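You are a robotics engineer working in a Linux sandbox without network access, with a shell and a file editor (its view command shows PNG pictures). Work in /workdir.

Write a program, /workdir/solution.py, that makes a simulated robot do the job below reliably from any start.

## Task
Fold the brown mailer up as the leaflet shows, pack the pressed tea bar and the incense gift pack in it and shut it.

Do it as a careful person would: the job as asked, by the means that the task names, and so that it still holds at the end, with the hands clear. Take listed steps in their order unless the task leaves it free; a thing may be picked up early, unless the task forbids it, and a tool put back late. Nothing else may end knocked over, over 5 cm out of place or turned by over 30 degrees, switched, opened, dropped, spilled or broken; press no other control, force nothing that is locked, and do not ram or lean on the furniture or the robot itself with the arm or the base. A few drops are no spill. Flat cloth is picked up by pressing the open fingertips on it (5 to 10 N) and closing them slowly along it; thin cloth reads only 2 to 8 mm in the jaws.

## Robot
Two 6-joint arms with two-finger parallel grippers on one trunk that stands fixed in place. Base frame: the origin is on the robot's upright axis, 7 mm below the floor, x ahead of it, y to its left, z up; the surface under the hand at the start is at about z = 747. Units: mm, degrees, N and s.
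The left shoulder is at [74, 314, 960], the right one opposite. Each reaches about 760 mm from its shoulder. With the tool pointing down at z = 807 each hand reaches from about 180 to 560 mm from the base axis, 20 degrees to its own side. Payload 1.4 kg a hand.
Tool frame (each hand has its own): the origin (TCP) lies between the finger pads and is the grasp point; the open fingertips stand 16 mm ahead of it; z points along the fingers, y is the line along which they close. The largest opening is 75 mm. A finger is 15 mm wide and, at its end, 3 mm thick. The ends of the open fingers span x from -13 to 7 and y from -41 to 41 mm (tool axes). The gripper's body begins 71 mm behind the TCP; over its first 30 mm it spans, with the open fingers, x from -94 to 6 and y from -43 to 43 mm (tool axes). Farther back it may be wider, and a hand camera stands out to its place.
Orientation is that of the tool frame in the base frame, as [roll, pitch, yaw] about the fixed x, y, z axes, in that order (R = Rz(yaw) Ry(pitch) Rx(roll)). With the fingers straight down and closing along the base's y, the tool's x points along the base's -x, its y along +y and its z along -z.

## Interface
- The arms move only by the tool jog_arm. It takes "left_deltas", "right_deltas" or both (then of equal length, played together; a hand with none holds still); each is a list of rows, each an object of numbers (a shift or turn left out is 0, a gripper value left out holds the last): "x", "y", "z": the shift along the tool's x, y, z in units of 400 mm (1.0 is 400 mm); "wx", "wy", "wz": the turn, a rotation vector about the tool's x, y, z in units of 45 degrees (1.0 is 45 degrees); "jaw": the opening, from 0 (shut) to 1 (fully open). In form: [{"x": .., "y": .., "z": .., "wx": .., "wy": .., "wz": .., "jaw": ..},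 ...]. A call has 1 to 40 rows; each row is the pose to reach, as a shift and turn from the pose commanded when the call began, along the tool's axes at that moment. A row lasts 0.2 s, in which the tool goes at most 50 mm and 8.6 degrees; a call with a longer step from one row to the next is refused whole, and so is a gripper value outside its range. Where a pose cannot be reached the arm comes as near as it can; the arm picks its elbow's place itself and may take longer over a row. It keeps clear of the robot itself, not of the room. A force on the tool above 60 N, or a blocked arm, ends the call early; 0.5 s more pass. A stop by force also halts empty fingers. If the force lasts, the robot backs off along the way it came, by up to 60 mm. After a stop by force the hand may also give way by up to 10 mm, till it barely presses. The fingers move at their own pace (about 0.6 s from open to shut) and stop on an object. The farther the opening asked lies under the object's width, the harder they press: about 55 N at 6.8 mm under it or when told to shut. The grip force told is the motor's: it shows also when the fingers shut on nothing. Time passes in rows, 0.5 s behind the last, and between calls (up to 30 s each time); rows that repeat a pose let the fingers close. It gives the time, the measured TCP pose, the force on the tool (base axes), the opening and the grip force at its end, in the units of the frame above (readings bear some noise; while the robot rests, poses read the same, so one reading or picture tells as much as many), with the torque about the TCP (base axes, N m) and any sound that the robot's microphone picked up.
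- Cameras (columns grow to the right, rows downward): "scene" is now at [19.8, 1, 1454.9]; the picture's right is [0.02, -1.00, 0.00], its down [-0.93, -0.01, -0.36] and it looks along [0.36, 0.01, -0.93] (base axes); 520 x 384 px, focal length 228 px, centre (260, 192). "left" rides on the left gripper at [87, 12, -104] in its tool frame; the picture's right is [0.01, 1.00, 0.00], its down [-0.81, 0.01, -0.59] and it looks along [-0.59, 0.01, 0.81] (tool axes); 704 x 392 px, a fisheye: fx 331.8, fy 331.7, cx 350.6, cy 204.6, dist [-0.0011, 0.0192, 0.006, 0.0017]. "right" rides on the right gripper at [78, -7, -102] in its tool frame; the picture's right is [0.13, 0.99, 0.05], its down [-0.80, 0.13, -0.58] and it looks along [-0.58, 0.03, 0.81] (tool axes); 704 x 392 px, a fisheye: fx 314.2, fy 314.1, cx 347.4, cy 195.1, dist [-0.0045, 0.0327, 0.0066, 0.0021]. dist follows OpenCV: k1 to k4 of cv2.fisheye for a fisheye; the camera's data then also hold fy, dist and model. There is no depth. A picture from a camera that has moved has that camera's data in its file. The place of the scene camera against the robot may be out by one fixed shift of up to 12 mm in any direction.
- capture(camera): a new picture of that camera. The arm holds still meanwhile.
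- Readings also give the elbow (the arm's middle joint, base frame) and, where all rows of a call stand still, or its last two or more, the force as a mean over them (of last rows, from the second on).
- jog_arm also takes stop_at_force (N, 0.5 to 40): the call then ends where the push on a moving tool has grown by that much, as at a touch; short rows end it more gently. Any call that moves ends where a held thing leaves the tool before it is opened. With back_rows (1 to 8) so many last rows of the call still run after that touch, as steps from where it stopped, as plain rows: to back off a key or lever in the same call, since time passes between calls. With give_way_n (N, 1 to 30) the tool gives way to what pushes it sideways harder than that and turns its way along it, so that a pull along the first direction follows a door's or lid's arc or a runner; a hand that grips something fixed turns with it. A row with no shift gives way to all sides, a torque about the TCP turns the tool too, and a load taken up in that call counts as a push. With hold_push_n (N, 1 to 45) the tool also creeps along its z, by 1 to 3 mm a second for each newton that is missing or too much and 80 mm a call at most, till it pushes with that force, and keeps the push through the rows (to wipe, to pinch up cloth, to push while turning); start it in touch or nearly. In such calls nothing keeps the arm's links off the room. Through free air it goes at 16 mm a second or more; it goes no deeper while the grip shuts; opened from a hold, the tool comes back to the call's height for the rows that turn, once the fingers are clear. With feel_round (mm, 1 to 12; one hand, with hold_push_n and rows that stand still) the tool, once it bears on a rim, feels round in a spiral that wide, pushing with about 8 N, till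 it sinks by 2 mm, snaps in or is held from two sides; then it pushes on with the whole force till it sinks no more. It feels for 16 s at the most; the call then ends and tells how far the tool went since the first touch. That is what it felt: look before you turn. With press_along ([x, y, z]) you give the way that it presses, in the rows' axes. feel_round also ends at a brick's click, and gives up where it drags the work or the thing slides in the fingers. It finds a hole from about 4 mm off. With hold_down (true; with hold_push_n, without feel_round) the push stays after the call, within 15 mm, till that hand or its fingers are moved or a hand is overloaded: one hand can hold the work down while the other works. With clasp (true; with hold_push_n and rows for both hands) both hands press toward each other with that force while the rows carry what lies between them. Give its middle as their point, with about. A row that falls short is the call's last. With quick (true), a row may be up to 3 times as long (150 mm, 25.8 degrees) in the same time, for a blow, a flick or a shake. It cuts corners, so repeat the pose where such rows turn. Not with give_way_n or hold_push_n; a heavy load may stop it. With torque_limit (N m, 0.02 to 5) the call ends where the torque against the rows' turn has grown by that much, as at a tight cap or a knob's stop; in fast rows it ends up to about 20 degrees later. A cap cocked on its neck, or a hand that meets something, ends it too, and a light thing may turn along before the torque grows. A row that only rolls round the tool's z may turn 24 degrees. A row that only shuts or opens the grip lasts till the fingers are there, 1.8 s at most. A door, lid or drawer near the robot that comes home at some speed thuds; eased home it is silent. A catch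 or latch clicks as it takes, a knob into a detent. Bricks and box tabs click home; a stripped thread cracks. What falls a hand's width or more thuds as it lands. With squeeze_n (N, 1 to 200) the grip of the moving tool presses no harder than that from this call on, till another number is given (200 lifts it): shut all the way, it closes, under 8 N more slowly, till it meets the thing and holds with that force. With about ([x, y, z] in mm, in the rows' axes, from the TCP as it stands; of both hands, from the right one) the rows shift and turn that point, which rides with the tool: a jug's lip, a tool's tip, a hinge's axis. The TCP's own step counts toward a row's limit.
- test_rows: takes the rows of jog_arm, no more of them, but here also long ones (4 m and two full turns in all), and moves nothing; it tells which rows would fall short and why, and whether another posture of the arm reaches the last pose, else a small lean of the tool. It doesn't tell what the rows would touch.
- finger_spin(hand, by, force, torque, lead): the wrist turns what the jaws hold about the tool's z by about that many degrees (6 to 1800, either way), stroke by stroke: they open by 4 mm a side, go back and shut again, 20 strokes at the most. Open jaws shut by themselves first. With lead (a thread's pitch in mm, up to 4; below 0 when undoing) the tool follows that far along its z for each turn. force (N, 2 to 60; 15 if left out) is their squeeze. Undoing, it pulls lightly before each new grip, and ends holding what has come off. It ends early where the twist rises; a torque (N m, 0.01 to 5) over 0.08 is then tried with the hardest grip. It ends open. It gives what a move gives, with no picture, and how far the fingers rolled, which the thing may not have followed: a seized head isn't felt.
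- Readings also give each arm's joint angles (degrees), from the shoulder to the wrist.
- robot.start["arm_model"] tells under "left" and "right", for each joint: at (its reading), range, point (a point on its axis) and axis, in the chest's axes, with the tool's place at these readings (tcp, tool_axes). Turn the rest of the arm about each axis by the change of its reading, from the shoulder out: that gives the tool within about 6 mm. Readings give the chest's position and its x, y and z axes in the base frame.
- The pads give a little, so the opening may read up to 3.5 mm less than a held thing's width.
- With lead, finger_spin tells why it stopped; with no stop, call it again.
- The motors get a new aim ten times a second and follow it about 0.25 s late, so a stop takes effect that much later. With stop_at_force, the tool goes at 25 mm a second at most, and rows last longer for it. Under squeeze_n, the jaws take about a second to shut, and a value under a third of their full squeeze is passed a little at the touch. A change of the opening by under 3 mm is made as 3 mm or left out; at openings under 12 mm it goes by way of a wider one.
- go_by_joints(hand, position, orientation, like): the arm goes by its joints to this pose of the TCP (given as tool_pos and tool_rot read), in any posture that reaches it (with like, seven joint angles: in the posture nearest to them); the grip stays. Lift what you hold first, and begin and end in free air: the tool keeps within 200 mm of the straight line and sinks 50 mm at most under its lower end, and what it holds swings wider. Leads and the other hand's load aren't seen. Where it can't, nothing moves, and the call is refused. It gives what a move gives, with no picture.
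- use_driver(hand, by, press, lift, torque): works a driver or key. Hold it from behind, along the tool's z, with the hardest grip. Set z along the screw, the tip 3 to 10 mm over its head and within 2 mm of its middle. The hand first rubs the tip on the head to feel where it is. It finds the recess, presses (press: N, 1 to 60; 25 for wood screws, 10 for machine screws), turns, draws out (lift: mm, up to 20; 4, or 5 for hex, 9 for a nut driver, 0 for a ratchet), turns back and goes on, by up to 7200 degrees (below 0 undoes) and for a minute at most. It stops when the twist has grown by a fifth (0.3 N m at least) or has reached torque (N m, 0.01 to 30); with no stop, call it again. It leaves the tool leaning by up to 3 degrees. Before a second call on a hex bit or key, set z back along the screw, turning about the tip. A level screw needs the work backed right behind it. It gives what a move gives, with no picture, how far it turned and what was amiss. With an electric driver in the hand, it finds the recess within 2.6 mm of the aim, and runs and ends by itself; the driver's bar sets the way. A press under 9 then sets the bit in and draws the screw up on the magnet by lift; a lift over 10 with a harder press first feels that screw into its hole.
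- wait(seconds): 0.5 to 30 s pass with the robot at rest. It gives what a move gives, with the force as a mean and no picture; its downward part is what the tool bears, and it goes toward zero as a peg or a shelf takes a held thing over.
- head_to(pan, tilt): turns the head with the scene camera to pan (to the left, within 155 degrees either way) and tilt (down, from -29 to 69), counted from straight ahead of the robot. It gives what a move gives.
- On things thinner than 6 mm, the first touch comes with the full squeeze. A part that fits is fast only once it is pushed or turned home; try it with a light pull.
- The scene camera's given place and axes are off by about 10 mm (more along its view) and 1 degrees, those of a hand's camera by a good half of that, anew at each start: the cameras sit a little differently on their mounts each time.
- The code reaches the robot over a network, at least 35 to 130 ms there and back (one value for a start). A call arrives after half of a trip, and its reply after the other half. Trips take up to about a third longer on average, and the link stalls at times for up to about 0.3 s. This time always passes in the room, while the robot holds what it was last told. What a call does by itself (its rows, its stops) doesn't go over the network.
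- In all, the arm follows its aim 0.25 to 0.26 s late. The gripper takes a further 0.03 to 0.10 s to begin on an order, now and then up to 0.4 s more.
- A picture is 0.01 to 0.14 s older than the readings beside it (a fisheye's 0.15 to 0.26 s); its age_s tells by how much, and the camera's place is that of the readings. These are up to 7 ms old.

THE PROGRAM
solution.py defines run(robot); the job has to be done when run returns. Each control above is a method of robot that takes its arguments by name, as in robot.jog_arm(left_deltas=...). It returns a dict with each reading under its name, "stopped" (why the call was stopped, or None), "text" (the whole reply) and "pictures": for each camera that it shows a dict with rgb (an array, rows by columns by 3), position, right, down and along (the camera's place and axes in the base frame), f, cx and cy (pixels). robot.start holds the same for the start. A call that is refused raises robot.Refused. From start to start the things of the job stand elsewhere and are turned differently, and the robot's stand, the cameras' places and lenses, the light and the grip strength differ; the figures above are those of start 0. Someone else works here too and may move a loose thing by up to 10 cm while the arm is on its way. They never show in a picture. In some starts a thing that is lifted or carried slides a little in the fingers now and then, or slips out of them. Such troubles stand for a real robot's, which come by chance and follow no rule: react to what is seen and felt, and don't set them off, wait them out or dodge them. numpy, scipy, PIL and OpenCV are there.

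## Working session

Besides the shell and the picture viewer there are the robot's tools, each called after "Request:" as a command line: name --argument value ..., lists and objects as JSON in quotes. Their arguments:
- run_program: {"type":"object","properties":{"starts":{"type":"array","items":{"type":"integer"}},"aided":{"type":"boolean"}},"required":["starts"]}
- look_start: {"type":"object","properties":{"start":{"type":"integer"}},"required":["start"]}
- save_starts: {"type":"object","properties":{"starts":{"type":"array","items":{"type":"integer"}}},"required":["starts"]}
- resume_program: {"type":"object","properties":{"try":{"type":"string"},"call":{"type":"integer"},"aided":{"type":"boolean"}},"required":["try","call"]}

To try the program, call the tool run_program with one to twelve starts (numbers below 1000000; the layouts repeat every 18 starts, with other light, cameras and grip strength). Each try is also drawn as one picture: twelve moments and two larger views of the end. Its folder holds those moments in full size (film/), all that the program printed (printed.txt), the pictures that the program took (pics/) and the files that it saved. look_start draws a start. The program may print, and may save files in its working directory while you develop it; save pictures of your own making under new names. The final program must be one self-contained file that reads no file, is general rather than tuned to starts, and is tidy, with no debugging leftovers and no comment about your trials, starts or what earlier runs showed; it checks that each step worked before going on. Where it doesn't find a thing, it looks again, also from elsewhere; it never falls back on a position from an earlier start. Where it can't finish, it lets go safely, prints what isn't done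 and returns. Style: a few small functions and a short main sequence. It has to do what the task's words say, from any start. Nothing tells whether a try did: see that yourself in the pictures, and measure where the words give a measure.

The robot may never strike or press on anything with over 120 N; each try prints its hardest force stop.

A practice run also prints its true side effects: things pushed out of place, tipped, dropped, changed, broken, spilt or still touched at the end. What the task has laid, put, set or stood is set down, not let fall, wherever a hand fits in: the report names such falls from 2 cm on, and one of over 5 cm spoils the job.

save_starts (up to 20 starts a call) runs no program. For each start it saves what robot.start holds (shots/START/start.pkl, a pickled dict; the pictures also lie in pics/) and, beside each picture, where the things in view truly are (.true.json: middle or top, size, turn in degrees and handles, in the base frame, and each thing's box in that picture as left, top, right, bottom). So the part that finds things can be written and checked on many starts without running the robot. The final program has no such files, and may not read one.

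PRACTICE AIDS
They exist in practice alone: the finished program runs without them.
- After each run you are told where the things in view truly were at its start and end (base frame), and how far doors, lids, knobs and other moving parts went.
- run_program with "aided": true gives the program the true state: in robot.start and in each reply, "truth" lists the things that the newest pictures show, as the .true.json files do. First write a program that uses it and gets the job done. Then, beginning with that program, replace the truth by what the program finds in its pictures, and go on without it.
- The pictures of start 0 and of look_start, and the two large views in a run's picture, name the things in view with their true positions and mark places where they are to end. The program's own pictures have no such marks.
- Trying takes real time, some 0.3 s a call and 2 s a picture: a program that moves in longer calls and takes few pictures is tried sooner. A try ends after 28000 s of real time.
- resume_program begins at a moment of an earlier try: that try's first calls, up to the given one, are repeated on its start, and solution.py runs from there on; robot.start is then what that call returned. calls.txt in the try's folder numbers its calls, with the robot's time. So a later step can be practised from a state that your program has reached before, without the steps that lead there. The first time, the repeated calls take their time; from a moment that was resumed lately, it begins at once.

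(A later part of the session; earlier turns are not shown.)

```bash
cd /workdir && ls && wc -l src/*.py dev/*.py && cat mk && cat src/1_math.py src/2_arm.py
```

```text
dev
dry.py
m.py
mk
o
pics
runs
shots
solution.py
src
start0
tmp
    99 src/1_math.py
   223 src/2_arm.py
   149 src/3_mailer.py
   353 src/4_vision.py
   180 src/5_cell.py
   376 src/6_moves.py
    13 dev/e1.py
    27 dev/e10.py
    29 dev/e2.py
    22 dev/e3.py
    25 dev/e4.py
    24 dev/e5.py
    34 dev/e6.py
    36 dev/e7.py
    20 dev/e8.py
    32 dev/e9.py
    35 dev/geo.py
    89 dev/hooks.py
    94 dev/lib0.py
   104 dev/lib1.py
    26 dev/t1.py
    10 dev/t10.py
    13 dev/t11.py
    19 dev/t12.py
    29 dev/t13.py
    16 dev/t14.py
     5 dev/t15.py
    24 dev/t2.py
    20 dev/t3.py
    56 dev/t4.py
    22 dev/t5.py
    11 dev/t6.py
    14 dev/t7.py
    23 dev/t8.py
    17 dev/t9.py
  2269 total
#!/usr/bin/env python3
# mk final | mk EXP [RUNDIR STATE]
import sys,glob,base64,zlib,pickle,os
os.chdir('/workdir')
s=''.join(open(f).read() for f in sorted(glob.glob('src/*.py')))
open('tmp/core.py','w').write(s)
if sys.argv[1]=='final': s=''.join(l for l in s.splitlines(True) if '#DEV' not in l)
else:
    st=None
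    if len(sys.argv)>2:
        d=glob.glob('runs/%s*'%sys.argv[2])[0];b=open(f'{d}/state_{sys.argv[3]}.pkl','rb').read();st=base64.b64encode(zlib.compress(b));print('resume',d[5:],pickle.loads(b)['n'])
    s+=open('dev/hooks.py').read()+f'STATE = {st}\n'+open(f'dev/{sys.argv[1]}.py').read()
compile(s,'solution.py','exec');open('solution.py','w').write(s)
"""Fold a roll-end mailer from its flat blank, pack two small cartons in it and shut it.

Millimetres, degrees and newtons throughout. The mailer's own axes are u (to its right),
v (toward its lid) and z (up from the table), from the middle of its base.
"""
import itertools
import math
import re
from dataclasses import dataclass, field, replace

import cv2
import numpy as np
from scipy.optimize import least_squares
from scipy.spatial.transform import Rotation

# ---------------------------------------------------------------- geometry

X, Y, Z = np.eye(3)


class Trouble(Exception):
    """A step cannot be done, or did not work."""


def vec(*numbers):
    return np.array(numbers, float)


def norm(v):
    return np.linalg.norm(v, axis=-1)


def unit(v):
    v = np.asarray(v, float)
    return v / (norm(v)[..., None] + 1e-12)


def dot(a, b):
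    return (a * b).sum(-1)


def sind(angle):
    return math.sin(math.radians(angle))


def cosd(angle):
    return math.cos(math.radians(angle))


def atan2d(y, x):
    return math.degrees(math.atan2(y, x))


def wrap(angle, period=360):
    return (angle + period / 2) % period - period / 2


def rot(turn):
    """The matrix of a rotation vector."""
    return cv2.Rodrigues(np.radians(np.asarray(turn, float)))[0]


def turn_of(matrix):
    return Rotation.from_matrix(matrix).as_rotvec(degrees=True)


def axes(fingers, camera):
    """Tool axes from where the fingers point and the side on which the camera rides."""
    z = unit(fingers)
    x = unit(camera - z * dot(z, np.asarray(camera)))
    return np.c_[x, np.cross(z, x), z]


@dataclass(frozen=True)
class Pose:
    """A hand: the point between its fingertips, its axes, its opening, and the force
    and torque (N m, about that point) with which it pushes."""
    p: np.ndarray
    R: np.ndarray
    gap: float = 75.0
    push: np.ndarray = field(default_factory=lambda: np.zeros(6))

    def but(self, shift=0.0, **changes):
        return replace(self, p=self.p + shift, **changes)

    def pushing(self, force, point):
        return self.but(push=self.push + np.r_[force, np.cross(point - self.p, force) / 1000])

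    def toward(self, other, share):
        return Pose(self.p + share * (other.p - self.p),
                    self.R @ rot(share * turn_of(self.R.T @ other.R)),
                    self.gap + share * (other.gap - self.gap),
                    self.push + share * (other.push - self.push))

    def steps_to(self, other, shift, turn):
        return math.ceil(max(norm(other.p - self.p) / shift,
                             norm(turn_of(self.R.T @ other.R)) / turn, 1))


# ---------------------------------------------------------------- arms

TIP = 16.0
DOWN = axes(-Z, -X)
LIMITS = vec((-148, -88, 16, -88, 2, -118), (173, 118, 175, 88, 178, 118))
MOTOR_GIVE = np.degrees(1 / vec(80, 80, 80, 10, 10, 10))  # degrees per N m, shown by the readings
LINK_GIVE = vec(0, 0, 0, 0.8, 0.8, 0.8)  # degrees per N m, not shown by them
FRICTION = vec(0.25, 0.78, 0.6, 0.45, 0.47, 0.42)  # how far a motor trails its command
PLAY = vec(0.2, 0, 0, 0, 0, 0)  # how far a link trails its motor
# Likely sizes of an arm's errors: its joint zeros, and the shift and tilt of its shoulder.
ARM_DOUBT = vec(0.6, 0.6, 0.6, 2.5, 2.5, 2.5, 8, 4, 0.5, 0.6, 0.6)


class Arm:
    """One arm: its kinematics, its calibration and what it was last told."""

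    def __init__(self, name, side):
        self.name, self.side = name, side
        self.shoulder = vec(60, 300 * side, 960)
        self.errors = np.zeros(len(ARM_DOUBT))
        self.way = np.zeros(6)
        self.mount = self.aim = self.command = self.read = None
        self.adrift = False

    def chain(self, q):
        """The joints' places and axes, and the tool's place and axes."""
        side = self.side
        swing = rot(-side * q[0] * Z)
        across = swing[:, 1]
        upper = self.shoulder + 20 * swing[:, 0]
        elbow = upper + swing @ rot(q[1] * Y) @ vec(0, 0, 264)
        wrist = elbow + swing @ rot((q[1] + q[2] - 90) * Y) @ vec(245, 0, 60)
        pitch = swing @ rot((q[1] + q[2] + q[3] - 180) * Y)
        hand = wrist - 74 * pitch[:, 2]
        tool = pitch @ rot(side * (q[4] - 90) * X) @ rot(side * q[5] * Z) @ DOWN
        places = vec(self.shoulder, upper, elbow, wrist, hand, hand)
        spindles = vec(-side * Z, across, across, across, side * pitch[:, 0], -side * tool[:, 2])
        return places, spindles, hand + tool @ vec(44, 0, 166.3 + TIP), tool

    def nominal(self, q):
        return Pose(*self.chain(q)[2:])

    def solve(self, pose):
        """The nominal joint angles of a pose; out of reach, they lie outside the limits."""
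        hand = pose.p - pose.R @ vec(44, 0, 166.3 + TIP) - self.shoulder
        swing = atan2d(hand[1], hand[0])
        rest = Rotation.from_matrix(rot(-swing * Z) @ pose.R @ DOWN.T)
        pitch, lean, roll = rest.as_euler('YXZ', degrees=True)
        out, up = norm(hand[:2]) - 20 + 74 * sind(pitch), hand[2] + 74 * cosd(pitch)
        upper, fore = 264.0, 252.24
        stretch = (out ** 2 + up ** 2 - upper ** 2 - fore ** 2) / (2 * upper * fore)
        bend = math.degrees(math.acos(min(stretch, 1)))
        lift = atan2d(out, up) - atan2d(fore * sind(bend), upper + fore * cosd(bend))
        elbow = bend + 13.76 - 300 * max(stretch - 1, 0)
        return vec(-self.side * swing, lift, elbow, pitch + 180 - lift - elbow,
                   90 + self.side * lean, self.side * roll)

    def torques(self, q, push):
        """The joints' torques from the hand's weight, and those needed for a push."""
        places, spindles, tip, tool = self.chain(q)

        def of(point, force):
            return dot(spindles, np.cross(point - places, force)) / 1000
        weight = of(tip + tool @ vec(-35, 0, -111), -8.8 * Z) + of(places[4], -7.0 * Z)
        return weight, of(tip, push[:3]) + spindles @ push[3:]

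    def true_pose(self, q, way, push=np.zeros(6), errors=None):
        """Where the hand really is at these motor readings."""
        errors = self.errors if errors is None else errors
        weight, load = self.torques(q, push)
        pose = self.nominal(q + errors[:6] + LINK_GIVE * (weight - load) - PLAY * way)
        tilt = rot(vec(*errors[9:], 0))
        return Pose(self.shoulder + errors[6:9] + tilt @ (pose.p - self.shoulder), tilt @ pose.R)

    def links(self, pose):
        """The angles at which the links bring the hand really to a pose."""
        tilt = rot(vec(*self.errors[9:], 0)).T
        place = self.shoulder + tilt @ (pose.p - self.shoulder - self.errors[6:9])
        return self.solve(Pose(place, tilt @ pose.R)) - self.errors[:6]

    def margin(self, *poses):
        """How many degrees the poses leave to the nearest joint limit, or to a stretched elbow."""
        q = np.array([self.links(pose) for pose in poses])
        return min((q - LIMITS[0]).min(), (LIMITS[1] - q).min(), q[:, 2].min() - 35)

    def order(self, q, way, aim):
        """What to command so that the links come to rest at q, pushing as aimed."""
        weight, load = self.torques(q, aim.push)
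        q = q + LINK_GIVE * (load - weight) + MOTOR_GIVE * load + (FRICTION + PLAY) * way
        within = q.clip(*LIMITS)
        if abs(q - within).max() > 3:
            raise Trouble(f'the {self.name} hand cannot reach {aim.p.round()}')
        return self.nominal(within).but(gap=aim.gap)

    @property
    def pose(self):
        pose = self.true_pose(self.solve(self.read), self.way, self.aim.push)
        return pose.but(gap=self.read.gap)


def rows_for(start, orders):
    """The rows of jog_arm that lead from a commanded pose through further ones."""
    rows = []
    for order in orders:
        shift = start.R.T @ (order.p - start.p - TIP * (order.R - start.R)[:, 2])
        numbers = [*shift / 400, *turn_of(start.R.T @ order.R) / 45, np.clip(order.gap / 75, 0, 1)]
        rows.append(dict(zip(('x', 'y', 'z', 'wx', 'wy', 'wz', 'jaw'), map(float, numbers))))
    return rows


class Rig:
    """Both arms, moved along paths of true poses."""

    def __init__(self, robot):
        self.robot, self.clicks = robot, 0
        self.left, self.right = self.arms = Arm('left', 1), Arm('right', -1)
        self.note(robot.wait(seconds=0.5))
        for arm in self.arms:
            arm.command = arm.aim = arm.read

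    def note(self, reply):
        self.reply = reply
        self.clicks += reply['text'].count('click')
        for arm in self.arms:
            tool = Rotation.from_euler('xyz', reply[arm.name + '_tool_rot'], degrees=True).as_matrix()
            arm.read = Pose(reply[arm.name + '_tool_pos'] + TIP * tool[:, 2], tool,
                            reply[arm.name + '_finger_gap'])

    def wait(self, seconds):
        self.note(self.robot.wait(seconds=seconds))

    def send(self, rows, **options):
        """Command rows of {arm: pose}. Card that gives way in the jaws ends a call and slackens
        both arms; they are then brought back to their commands and go on."""
        while rows:
            fine, last = [], {arm: arm.command for arm in self.arms}
            for row in rows:
                parts = max(last[arm].steps_to(pose, 46, 8.4) for arm, pose in row.items())
                fine += [last | {arm: last[arm].toward(pose, (k + 1) / parts) for arm, pose in row.items()}
                         for k in range(parts)]
                last = last | row
            moving, done = list(rows[0]), min(len(fine), 40)
            self.note(self.robot.jog_arm(**options, **{
                arm.name + '_deltas': rows_for(arm.command, [row[arm] for row in fine[:done]]) for arm in moving}))
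            short = re.search(r'short by [1-9]', self.reply['text'])
            why = self.reply['stopped'] or ('a hand fell short' if short else '')
            for arm in self.arms:
                arm.command = arm.read.but(gap=fine[done - 1][arm].gap) if why else fine[done - 1][arm]
                arm.adrift |= bool(why)
            if 'left the tool' in why:
                row = re.search(r'row (\d+)', self.reply['text'])
                moving, done = self.arms, (int(row[1]) if row else done) - 1
            elif why:
                for arm in self.arms:
                    arm.aim = arm.pose.but(gap=arm.command.gap)
                raise Trouble(why)
            rows = [{arm: row[arm] for arm in moving} for row in fine[done:]]

    def play(self, tracks, rest=0, **options):
        """Play tracks of (link angles, aim), one pair a row."""
        orders = {arm: [] for arm in tracks}
        for arm, track in tracks.items():
            before = arm.links(arm.aim)
            for q, aim in track + track[-1:] * rest:
                arm.way, before = np.clip(arm.way + (q - before) / 0.1, -1, 1), q
                orders[arm].append(arm.order(q, arm.way, aim))
        self.send([dict(zip(orders, row)) for row in zip(*orders.values())], **options)
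        for arm, track in tracks.items():
            arm.aim = track[-1][1]

    def move(self, paths, speed=30, turn=6, **options):
        """Move hands in straight lines through their poses, at so many mm and degrees a row."""
        paths = {arm: path if isinstance(path, list) else [path] for arm, path in paths.items()}
        tracks, at = {arm: [] for arm in paths}, {arm: arm.aim for arm in paths}
        for leg in range(max(map(len, paths.values()))):
            goals = {arm: path[min(leg, len(path) - 1)] for arm, path in paths.items()}
            count = max(max(at[arm].steps_to(goal, speed, turn),
                            math.ceil(norm(goal.push - at[arm].push) / 6),
                            math.ceil(abs(goal.gap - at[arm].gap) / min(2 * speed, 25)))
                        for arm, goal in goals.items())
            for arm, goal in goals.items():
                aims = [at[arm].toward(goal, (k + 1) / count) for k in range(count)]
                tracks[arm] += [(arm.links(aim), aim) for aim in aims]
            at = goals
        self.play(tracks, **options)

    def grip(self, arm, gap, squeeze=200.0):
        """Open or shut the jaws where the hand is."""
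        self.play({arm: [(arm.links(arm.aim), arm.aim.but(gap=gap))]}, rest=4, squeeze_n=squeeze)

    def insist(self, arm, most=16.0):
        """Push harder, up to so many newtons, while something holds the hand back from its aim."""
        for _ in range(4):
            miss = arm.aim.p - arm.pose.p
            harder = arm.aim.pushing(0.3 * miss, arm.aim.p)
            if norm(miss) < 2 or norm(harder.push[:3]) > most:
                return
            self.move({arm: harder})

    def swing(self, goals, **options):
        """Move hands through free air, each joint evenly."""
        for arm in goals:
            if arm.adrift:
                self.anchor(arm)
        ends = {arm: (arm.links(arm.aim), arm.links(goal)) for arm, goal in goals.items()}
        count = math.ceil(max(max(abs(b - a).max() / 6, 2) for a, b in ends.values()))
        self.play({arm: [(q, goals[arm]) for q in np.linspace(a, b, count + 1)[1:]]
                   for arm, (a, b) in ends.items()}, **options)

    def anchor(self, arm):
        """After a move that was cut short, give the arm a known command again."""
        pose = arm.nominal(arm.solve(arm.read).clip(LIMITS[0] + 3, LIMITS[1] - 3))
        try:
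            self.note(self.robot.go_by_joints(
                hand=arm.name, position=(pose.p - TIP * pose.R[:, 2]).tolist(),
                orientation=Rotation.from_matrix(pose.R).as_euler('xyz', degrees=True).tolist(),
                like=self.reply[arm.name + '_joint angles']))
        except self.robot.Refused:
            return
        arm.command, arm.adrift = pose.but(gap=arm.aim.gap), False
        arm.aim = arm.pose.but(gap=arm.aim.gap)
```

```bash
cd /workdir && cat src/3_mailer.py src/4_vision.py
```

```text
# ---------------------------------------------------------------- the mailer

BOARD = 3.0
MIDDLE, RADIUS = vec(0, 42, 0), 242.0  # the circle round the flat blank


def mirrored(half):
    return half + [(-u, v) for u, v in half[::-1]]


def cutting_pattern():
    """For each panel: its parent, a point on its crease, the way it extends, and its outline."""
    ear = [(94.9, 57.5), (140, 57.5), (144, 61), (144, 96.5), (119, 110), (94.9, 111.5)]
    panels = {
        'base': (None, (0, 0), (0, 1), mirrored([(98.4, -54), (98.4, 54)])),
        'front': ('base', (0, -54), (0, -1),
                  mirrored([(4, -103.8), (8.7, -108), (10, -113), (94.9, -113), (94.9, -54)])),
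        'back': ('base', (0, 54), (0, 1), mirrored([(94.9, 54), (94.9, 113)])),
        'lid': ('back', (0, 113), (0, 1), mirrored([(86.8, 113), (86.8, 217.6)])),
        'tuck': ('lid', (0, 217.6), (0, 1),
                 mirrored([(82.3, 217.6), (82.3, 252), (79.7, 261), (73, 268), (64, 271)])),
    }
    for side in (1, -1):
        for name, parent, u, outline in (
                ('front ear', 'front', 94.9, [(u, -v) for u, v in ear[::-1]]),
                ('back ear', 'back', 94.9, ear),
                ('outer', 'base', 98.4, [(98.4, -55.5), (157.3, -55.5), (157.3, 55.5), (98.4, 55.5)]),
                ('top', ('outer', side), 157.3, [(157.3, -52), (164.2, -52), (164.2, 52), (157.3, 52)]),
                ('inner', ('top', side), 164.2,
                 [(164.2, -52), (221, -48.5), (221, -39), (224, -37), (224, -20), (221, -18), (221, 18),
                  (224, 20), (224, 37), (221, 39), (221, 48.5), (164.2, 52)]),
                ('wing', 'lid', 86.8,
                 [(86.8, 116), (100, 119.5), (112, 129), (124.5, 143), (137, 162), (137, 195), (86.8, 212)])):
            panels[name, side] = (parent, (side * u, 0), (side, 0),
                                  [(side * a, b) for a, b in outline[::side]])
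    return panels


PANELS = cutting_pattern()
NAMES = list(PANELS)


def panel_map():
    """A picture of the flat blank, two pixels to the millimetre, that holds each panel's number."""
    picture = np.full((1200, 1200), 255, np.uint8)
    for number, (_, _, _, outline) in enumerate(PANELS.values()):
        cv2.fillPoly(picture, [np.round(2 * vec(*outline) + 600).astype(np.int32)], number)
    return picture


def rim_samples(step=4.0):
    """Points along all rims and creases, with their directions and their panels' numbers."""
    found = []
    for number, (_, _, _, outline) in enumerate(PANELS.values()):
        corners = np.c_[outline, np.full(len(outline), BOARD / 2)]
        for a, b in zip(corners, np.roll(corners, -1, 0)):
            count = int(norm(b - a) / step)
            found += [(a + (b - a) * (k + 0.5) / count, unit(b - a), number) for k in range(count)]
    return [np.array(column) for column in zip(*found)]


def carries(crease, panel):
    return panel is not None and (panel == crease or carries(crease, PANELS[panel][0]))


PANEL_MAP = panel_map()
RIM, RIM_WAY, RIM_PANEL = rim_samples()
CARRIED = np.array([[carries(crease, panel) for crease in NAMES] for panel in NAMES])


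class Mailer:
    """Where the mailer is and how far each crease is folded; the angle of 'base' is its yaw."""

    def __init__(self, origin, yaw):
        self.origin = vec(*origin)
        self.angle = dict.fromkeys(NAMES, 0.0) | {'base': yaw}

    def folded(self, angles=()):
        other = Mailer(self.origin, 0)
        other.angle = self.angle | dict(angles)
        return other

    @property
    def axes(self):
        return rot(self.angle['base'] * Z)

    @property
    def near(self):
        """The one of its own axes that points toward the robot."""
        return rot(-90 * round(self.angle['base'] / 90) * Z) @ -X

    def placed(self, middle, yaw):
        """The same mailer with the middle of its blank elsewhere."""
        other = self.folded({'base': yaw})
        other.origin = vec(*middle[:2], self.origin[2]) - other.axes @ MIDDLE
        return other

    def at(self, u, v, z):
        return self.origin + self.axes @ vec(u, v, z)

    def frames(self):
        """For each panel the turn and shift that take points of the flat blank into the room."""
        frames = {'base': (self.axes, self.origin)}
        for name, (parent, crease, way, _) in list(PANELS.items())[1:]:
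            turn, shift = frames[parent]
            pivot, fold = vec(*crease, BOARD / 2), rot(self.angle[name] * vec(way[1], -way[0], 0))
            frames[name] = turn @ fold, shift + turn @ (pivot - fold @ pivot)
        return frames

    def on(self, panel, u, v, z=BOARD / 2):
        """Where a point of the flat blank is now, in the mailer's axes."""
        turn, shift = self.frames()[panel]
        return self.axes.T @ (shift + turn @ vec(u, v, z) - self.origin)

    def hand(self, point, tool, gap=0.0, push=(0, 0, 0), finger=None):
        """A pose given in the mailer's axes. With finger, it places the tip that lies that way."""
        aside = 0 if finger is None else np.sign(dot(tool[:, 1], finger)) * gap / 2
        pose = Pose(self.at(*(point - aside * tool[:, 1])), self.axes @ tool, gap)
        return pose.pushing(self.axes @ vec(*push), self.at(*point))

    def depth(self, eye, rays):
        """How far along each ray the card is met first (infinite for none)."""
        nearest = np.full(rays.shape[:-1], np.inf)
        for number, (turn, shift) in enumerate(self.frames().values()):
            start, way = (eye - shift) @ turn, rays @ turn
            for face in (0, BOARD):
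                far = (face - start[2]) / (way[..., 2] + 1e-9)
                cell = (2 * (start[:2] + far[..., None] * way[..., :2]) + 600.5).clip(0, 1199).astype(int)
                met = (PANEL_MAP[cell[..., 1], cell[..., 0]] == number) & (far > 0)
                nearest = np.where(met, np.minimum(nearest, far), nearest)
        return nearest

    def outline(self):
        turns, shifts = (np.array(column)[RIM_PANEL] for column in zip(*self.frames().values()))
        return shifts + np.einsum('nij,nj->ni', turns, RIM)

    def rims(self):
        """The rim points in the room: places, directions, panel normals, and motion per unknown."""
        turns, shifts = map(np.array, zip(*self.frames().values()))
        creases = np.array([(*panel[1], BOARD / 2) for panel in PANELS.values()])
        spindles = np.array([Z] + [(way[1], -way[0], 0) for _, _, way, _ in list(PANELS.values())[1:]])
        pivots = shifts + np.einsum('nij,nj->ni', turns, creases)
        spindles = np.radians(np.einsum('nij,nj->ni', turns, spindles))
        turns, points = turns[RIM_PANEL], self.outline()
        by_angle = np.cross(spindles, points[:, None] - pivots) * CARRIED[RIM_PANEL][..., None]
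        motion = np.concatenate([np.tile(np.eye(3), (len(points), 1, 1)), by_angle], 1)
        return points, np.einsum('nij,nj->ni', turns, RIM_WAY), turns[:, :, 2], motion


# ---------------------------------------------------------------- pictures

# The outline of a finger as its camera sees it, from the middle of its tip's inner edge.
FINGER = vec((-55.9, 2.1, -60), (-6.3, -0.5, -2), (5.8, 0, -0.3), (7, 2.5, -0.8),
             (7.8, 6.8, -29.2), (9.1, 23.2, -71.8))
CELL = 4  # mm to a cell of the maps of the table
GROUND = np.dstack(np.meshgrid(np.arange(-200, 1040, CELL), np.arange(-900, 900, CELL)))


def sample(image, pixels):
    """The image's values at an array of (column, row)."""
    pixels = np.atleast_2d(pixels).astype(np.float32)
    grid = pixels.reshape(len(pixels), -1, 2)
    values = cv2.remap(image, grid, None, cv2.INTER_CUBIC, borderMode=cv2.BORDER_REPLICATE)
    return values.reshape(pixels.shape[:-1] + image.shape[2:])


def block(*spans):
    return vec(*itertools.product(*spans))


def filled(shape, outline):
    """The mask that the mailer's panels cover, from the pixels of their rim points."""
    mask = np.zeros(shape, np.uint8)
    for panel in np.split(np.round(4 * outline).astype(np.int32), np.flatnonzero(np.diff(RIM_PANEL)) + 1):
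        cv2.fillPoly(mask, [panel], 1, shift=2)
    return mask


def distance_to(mask):
    return CELL * cv2.distanceTransform((mask == 0).astype(np.uint8), cv2.DIST_L2, 0).clip(0, 999)


def hand_parts(pose):
    """The fingers, body and camera of a hand, each as the corners of a convex piece."""
    finger = np.r_[block((-7, 7), (0, 3), (0,)), block((-70, 9), (0, 26), (-72, -84))]
    parts = [(finger + Y * pose.gap / 2) * (1, side, 1) for side in (1, -1)]
    parts += [block((-94, 9), (-45, 45), (-78, -125)), block((-78, -10), (-34, 34), (-125, -225))]
    parts += [block((0, 105), (-22, 22), (-105, -150))]
    return [pose.p + part @ pose.R.T for part in parts]


def arm_parts(arm, pose):
    """The upper arm, the forearm, the wrist and the motor that stands out from the wrist."""
    joints, spindles, _, _ = arm.chain(arm.solve(pose))
    ball = 33 * unit(block(*[(-1, 0, 1)] * 3))
    motor = [joints[4] + arm.side * spindles[4] * out for out in (55, 85)]
    return [np.r_[a + ball, b + ball] for a, b in [*zip(joints[1:4], joints[2:5]), motor]]


class View:
    """A picture, with the best knowledge of where it was taken from."""

    def __init__(self, picture):
        self.lens = {key: value for key, value in picture.items() if key != 'rgb'}
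        self.eye = vec(*picture['position'])
        self.axes = np.c_[picture['right'], picture['down'], picture['along']]
        self.rgb = cv2.GaussianBlur(picture['rgb'].astype(np.float32), (0, 0), 0.7) + 6
        self.warmth = np.log(self.rgb[..., 0] / self.rgb[..., 2])
        self.hidden = (self.rgb.max(2) < 14).astype(np.uint8)
        self.hidden[[0, -1]] = self.hidden[:, [0, -1]] = 1
        self.on_table = np.ones_like(self.hidden)
        self.pivot, self.doubt = self.eye, np.zeros(6)

    def project(self, points):
        lens, local = self.lens, (points - self.eye) @ self.axes
        off = norm(local[..., :2]) + 1e-9
        angle = np.arctan2(off, local[..., 2])
        if 'dist' in lens:
            angle = np.minimum(angle, 1.8)
            radius = angle * np.polyval([*lens['dist'][::-1], 1], angle ** 2)
        else:
            radius = np.tan(np.minimum(angle, 1.5))
        focal = vec(lens['f'], lens.get('fy', lens['f']))
        return local[..., :2] * (radius / off)[..., None] * focal + (lens['cx'], lens['cy'])

    def across(self, points, ways, outward):
        """Edges in the picture: their pixels, their normals, and pixels per mm outward."""
        pixels = self.project(points)
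        normals = unit(self.project(points + 0.1 * ways) - pixels)[:, ::-1] * (1, -1)
        scale = dot(normals, self.project(points + 0.1 * outward) - pixels) / 0.1
        return pixels, normals * np.sign(scale)[:, None], abs(scale)

    def hide(self, corners):
        """Mark what a convex piece of the robot covers."""
        points = (corners[:, None] + corners[None]).reshape(-1, 3) / 2
        points = points[unit(points - self.eye) @ self.axes[:, 2] > 0]
        if len(points) > 2:
            cv2.fillConvexPoly(self.hidden, cv2.convexHull(self.project(points).astype(np.int32)), 1)

    def shows(self, pixels, margin=4):
        grown = cv2.dilate(self.hidden, np.ones((2 * margin + 1,) * 2))
        return sample(grown.astype(np.float32), pixels) < 0.5

    def from_above(self, image, height, grid=GROUND):
        """The image laid out on a level plane, and which of that the view shows."""
        pixels = self.project(np.dstack([grid, np.full(grid.shape[:2], height)]))
        return sample(image, pixels), self.shows(pixels, 1)

    def shadow(self, points, height):
        """Where the rays through points meet a level plane."""
        rays = points - self.eye
        return self.eye[:2] + rays[:, :2] * (height - self.eye[2]) / rays[:, 2:]

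    def nudge(self, change):
        turn = rot(change[3:])
        self.eye = self.pivot + change[:3] + turn @ (self.eye - self.pivot)
        self.axes, self.pivot = turn @ self.axes, self.pivot + change[:3]

    def learn_colours(self, mailer):
        """Scale the picture's warmth so that the table reads 0 and the card 1."""
        around = self.project(mailer.origin + block(range(-260, 261, 10), range(-260, 261, 10), (0,)))
        seen = sample(self.warmth, around[self.shows(around, 8)].reshape(-1, 2).tolist() + [(0, 0)])
        cold, warm = np.percentile(seen, (5, 97))
        for _ in range(3):
            middle = (cold + warm) / 2
            cold, warm = np.median(seen[seen <= middle]), np.percentile(seen[seen >= middle], 70)
        self.cold, self.card = cold, ((self.warmth - cold) / max(warm - cold, 0.5)).astype(np.float32)
        self.vote = (4 * (self.card - 0.6)).clip(-1, np.float32(0.7) * self.on_table) * (self.hidden == 0)


def match_rims(view, mailer, rims, reach):
    """Find the card's outline against the table near where the model has it.

    Gives the numbers of the rim points found, their outward directions, the pixels per mm
    that way, and by how many pixels each has to move outward.
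    """
    points, ways, normals, _ = rims
    rays = unit(points - view.eye)
    outward = unit(np.cross(ways, rays))
    outward *= np.sign(dot(outward, np.cross(ways, normals)))[:, None]
    points = points + normals * BOARD / 2 * np.sign(dot(normals, outward))[:, None]
    pixels, across, scale = view.across(points, ways, outward)
    beyond = points + outward * np.maximum(vec(1, 4)[:, None], vec(1, 3.5)[:, None] / (scale + 0.01))[..., None]
    free = np.isinf(mailer.depth(view.eye, unit(beyond - view.eye))).all(0)
    chosen = np.flatnonzero(free & view.shows(pixels))
    if not len(chosen):
        return chosen, outward[chosen], scale[chosen], scale[chosen]
    offsets = np.arange(-reach - 3, reach + 3.01, 0.25)
    lines = pixels[chosen, None] + across[chosen, None] * offsets[:, None]
    card = sample(view.card, lines)
    brown = sample(view.rgb[..., 0] - np.float32(np.exp(view.cold)) * view.rgb[..., 2], lines)
    drop = (brown[:, 8:-16] - brown[:, 16:-8]) * (card[:, :-24] > 0.7) * (abs(card[:, 24:]) < 0.25)
    drop *= view.shows(lines[:, 12:-12], 2) * (1 - 0.5 * abs(offsets[12:-12]) / reach)
    found = drop.max(1) > 4
    chosen = chosen[found]
    return chosen, outward[chosen], scale[chosen], offsets[12:-12][drop[found].argmax(1)]


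def fit(mailer, views, doubt, reaches=(20, 14, 9, 6, 4, 3)):
    """Move the model, and each view within its own doubt, until their outlines agree.

    doubt holds how far the origin and the angles may be off. Gives the number of rim points
    that agree, and the doubt that is left.
    """
    doubts = np.concatenate([doubt] + [view.doubt for view in views])
    moved = np.zeros(len(doubts))
    for view in views:
        view.learn_colours(mailer)
    for reach in reaches:
        rims, rows, misses, widths = mailer.rims(), [], [], []
        for k, view in enumerate(views):
            near = reach if 'dist' in view.lens else max(reach / 3, 1.5)
            chosen, outward, scale, miss = match_rims(view, mailer, rims, near)
            row = np.zeros((len(chosen), len(doubts)))
            row[:, :len(doubt)] = np.einsum('nij,nj->ni', rims[3][chosen], outward)
            lever = np.radians(np.cross(rims[0][chosen] - view.pivot, outward))
            row[:, len(doubt) + 6 * k:][:, :6] = -np.c_[outward, lever]
            rows.append(row * scale[:, None] * doubts)
            misses.append(miss)
            widths.append(np.full(len(miss), near / 4))
        rows, misses, widths = np.vstack(rows), np.concatenate(misses), np.concatenate(widths)
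        step = np.zeros(len(doubts))
        for _ in range(8):
            weights = 0.3 / (widths ** 2 + (rows @ step - misses) ** 2)
            system = rows.T @ (rows * weights[:, None]) + np.eye(len(doubts))
            step = np.linalg.solve(system, rows.T @ (weights * misses) - moved)
        moved += step
        change = step * doubts
        mailer.origin = mailer.origin + change[:3]
        mailer.angle = {name: mailer.angle[name] + by for name, by in zip(NAMES, change[3:])}
        for view, by in zip(views, change[len(doubt):].reshape(-1, 6)):
            view.nudge(by)
    left = np.sqrt(np.diag(np.linalg.inv(system))) * doubts
    return int((abs(rows @ step - misses) < 1.5 * widths).sum()), left[:len(doubt)]


def doubts(place=0.0, yaw=0.0, angles=(), others=0.0, height=0.0):
    return vec(place, place, height, yaw, *(dict(angles).get(name, others) for name in NAMES[1:]))


def search_place(view, mailer, turns):
    """Search the head's picture for the mailer as it is folded. Gives a score and the mailer."""
    half, height, found = 90, mailer.origin[2], []
    view.learn_colours(mailer)
    votes = np.prod(view.from_above(view.vote, height), 0, np.float32)
    places = GROUND[half:-half, half:-half]
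    unlikely = np.minimum(norm(places - mailer.origin[:2]) / 400, 0.03)
    for turn in turns:
        other = mailer.folded({'base': wrap(mailer.angle['base'] + turn)})
        shadow = view.shadow(other.outline(), height) - other.origin[:2]
        inside = filled((2 * half + 1,) * 2, shadow / CELL + half).astype(np.float32)
        ring = cv2.dilate(inside, np.ones((11, 11))) - inside
        shape = (inside / inside.sum() - ring / ring.sum()) / 1.7
        scores = cv2.matchTemplate(votes, shape, cv2.TM_CCORR) - unlikely - min(abs(turn) / 400, 0.02)
        other.origin[:2] = places.reshape(-1, 2)[scores.argmax()]
        found.append((scores.max(), other))
    return max(found, key=lambda each: each[0])


def search_folds(views, mailer, expected):
    """Fold the model so that it covers the card in the views best, favouring what is expected."""
    scales = [(norm(view.eye - mailer.origin) / view.lens['f']) ** 2 for view in views]

    def worth(other):
        outline = other.outline()
        covered = sum(scale * (view.vote * filled(view.vote.shape, view.project(outline))).sum()
                      for view, scale in zip(views, scales))
        return covered - 5 * sum(min(abs(other.angle[name] - angle), 60) for name, angle in expected.items())
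    for view in views:
        view.learn_colours(mailer)
    mailer = max((mailer.folded({name: share * angle + (1 - share) * mailer.angle[name]
                                 for name, angle in expected.items()}) for share in np.linspace(0, 1, 7)), key=worth)
    for name in expected:
        angles = [mailer.angle[name], *range(-7, 141, 7)]
        mailer = max((mailer.folded({name: angle}) for angle in angles), key=worth)
    return mailer


def missing(view, mailer):
    """The area (mm2) in which the view shows the table where the model has card."""
    view.learn_colours(mailer)
    scale = norm(view.eye - mailer.origin) / view.lens['f']
    inside = cv2.erode(filled(view.card.shape, view.project(mailer.outline())), np.ones((1 + 2 * round(6 / scale),) * 2))
    return scale ** 2 * np.sum(inside & (view.card < 0.25) & (view.hidden == 0))


def estimate(views, mailer, expected, turns):
    """The mailer as the head's and the hands' views show it, or None where they don't agree."""
    _, found = max((search_place(views[0], mailer.folded(folds), turns) for folds in ({}, expected)),
                   key=lambda each: each[0])
    expected = {name: mailer.angle[name] for name in ('lid', 'tuck')} | expected
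    guesses, results = [mailer], []
    if norm(found.origin - mailer.origin) > 9 or abs(wrap(found.angle['base'] - mailer.angle['base'])) > 3:
        guesses.append(found.folded(mailer.angle | {'base': found.angle['base']}))
    for guess in guesses:
        for reaches in ((30, 20, 14, 9, 6), (14, 9, 6, 4, 3)):
            guess = search_folds(views, guess, expected)
            count, _ = fit(guess, views, doubts(8, 3, others=4), reaches)
        results.append((count, guess))
    count, best = max(results, key=lambda each: each[0])
    best.quality = count, [round(missing(view, best)) for view in views]  #DEV
    return best if count > 200 and missing(views[0], best) < 2500 else None


@dataclass(frozen=True)
class Good:
    """A small carton: the middle of its underside, and the way and sizes in which it lies."""
    middle: np.ndarray
    way: np.ndarray
    length: float
    width: float


TINTS = {'pressed tea bar': lambda r, g, b: g / np.maximum(r, b),
         'incense gift pack': lambda r, g, b: np.minimum(r, b) / g}
THICK = 17.0


def find_good(view, name, table):
    """Find a carton by its colour; its footprint lies within its shadows on two planes."""
    tint = np.log(TINTS[name](*cv2.split(view.rgb))) * (view.hidden == 0)
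    coarse, shown = view.from_above(tint, table + THICK)
    coarse = cv2.GaussianBlur(coarse.clip(0) * shown, (0, 0), 1.5) * (abs(GROUND - (430, 0)) < (330, 750)).all(2)
    if coarse.max() < 0.14:
        return None
    grid = GROUND.reshape(-1, 2)[coarse.argmax()] + np.dstack(np.meshgrid(*[np.arange(-140, 141)] * 2))
    fine, shown = view.from_above(tint, table + THICK, grid)
    mask = cv2.morphologyEx(((fine > 0.55 * coarse.max()) & shown).astype(np.uint8), cv2.MORPH_OPEN, np.ones((2, 2)))
    labels = cv2.connectedComponents(cv2.dilate(mask, np.ones((11, 11))))[1]
    points = grid[(labels == labels[140, 140]) & (mask > 0)]
    if len(points) < 500:
        return None
    top = cv2.convexHull(points.astype(np.float32))[:, 0]
    bottom = view.shadow(np.c_[top, np.full(len(top), table + THICK)], table).astype(np.float32)
    area, common = cv2.intersectConvexConvex(top, bottom)
    if not 600 < area < 7500:
        return None
    middle, sizes, yaw = cv2.minAreaRect(common)
    return Good(vec(*middle, table), rot((yaw + 90 * (sizes[1] > sizes[0])) * Z) @ X, max(sizes), min(sizes))


def footprint(*mailers):
    """A map of how far each place lies from the card."""
    return distance_to(sum(filled(GROUND.shape[:2], (mailer.outline()[:, :2] - GROUND[0, 0]) / CELL)
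                           for mailer in mailers))


class Table:
    """The free table top: its outline, and maps of the distances to its edge and to the leaflet."""

    def __init__(self, view, mailer):
        view.learn_colours(mailer)
        height, apart = mailer.origin[2], footprint(mailer)
        (card, shown), (light, _) = (view.from_above(image, height) for image in (view.card, view.rgb.min(2)))
        bare = distance_to(distance_to(~shown | (abs(card) > 0.24)) > 6) <= 6
        _, labels, sizes, _ = cv2.connectedComponentsWithStats(np.uint8(bare | (apart < 16)))
        hull = cv2.convexHull(np.argwhere((bare & (labels == 1 + sizes[1:, 4].argmax())).T))
        top = cv2.fillConvexPoly(np.zeros(bare.shape, np.uint8), hull, 1)
        pale = shown & ~bare & (apart > 12) & (GROUND[..., 0] > 400) & (light > 1.3 * np.median(light[apart == 0]))
        pale = cv2.morphologyEx(np.uint8(pale), cv2.MORPH_CLOSE, np.ones((3, 3)))
        _, labels, sizes, _ = cv2.connectedComponentsWithStats(pale)
        self.to_edge, self.to_leaflet = distance_to(top == 0), distance_to(pale & (sizes[labels, 4] > 400))
        contours, _ = cv2.findContours(top & (self.to_leaflet > 8), cv2.RETR_EXTERNAL, cv2.CHAIN_APPROX_NONE)
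        outline = GROUND[0, 0] + CELL * max(contours, key=cv2.contourArea)[:, 0]
        self.outline = np.c_[outline, np.full(len(outline), height)]

    def place_near(self, ideal, *needs):
        """The place nearest to the ideal one that best meets needs of (distance map, distance)."""
        short = sum((least - distances).clip(0) for distances, least in needs)
        return GROUND.reshape(-1, 2)[(norm(GROUND - ideal) + 8 * short).argmin()].astype(float)


def find_mount(view, gap):
    """Correct a hand camera's place in its tool's axes, from the outline of the open fingers."""
    points, ways = [], []
    for side in (1, -1):
        corners = (FINGER + Y * gap / 2) * (1, side, 1)
        for a, b, count in zip(corners, corners[1:], (12, 3, 2, 8, 10)):
            points += list(np.linspace(a, b, count + 2)[1:-1])
            ways += [side * unit(b - a)] * count
    points, ways = np.array(points), np.array(ways)
    outward = unit(np.cross(ways, points - view.eye))
    light = view.rgb.max(2)
    shifts = block(*[np.arange(-19.2, 19.3, 1.6)] * 3)
    pixels, across = view.project(points - shifts[:, None]), view.across(points, ways, outward)[1]
    smooth = cv2.GaussianBlur(np.log(light + 14), (0, 0), 1.5)
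    scores = np.tanh(4 * (sample(smooth, pixels + 3 * across) - sample(smooth, pixels - 3 * across)))
    eye, turn, change = view.eye, view.axes, np.r_[shifts[scores.mean(1).argmax()], 0, 0, 0]

    def misses(change, goals=0.0):
        view.eye, view.axes = eye + change[:3], turn @ rot(change[3:])
        return np.r_[dot(view.project(points) - goals, across) / 0.4, change / vec(5, 5, 5, 0.4, 0.4, 0.4)]
    for reach in (5, 3, 2):
        misses(change)
        offsets = np.arange(-reach - 1, reach + 1.01, 0.125)
        lines = view.project(points)[:, None] + across[:, None] * offsets[:, None]
        values = sample(light, lines)
        goals = lines[np.arange(len(lines)), 8 + (values[:, 16:] - values[:, :-16]).argmax(1)]
        change = least_squares(misses, change, args=(goals,), loss='cauchy', f_scale=reach).x
    return eye + change[:3], turn @ rot(change[3:])
```

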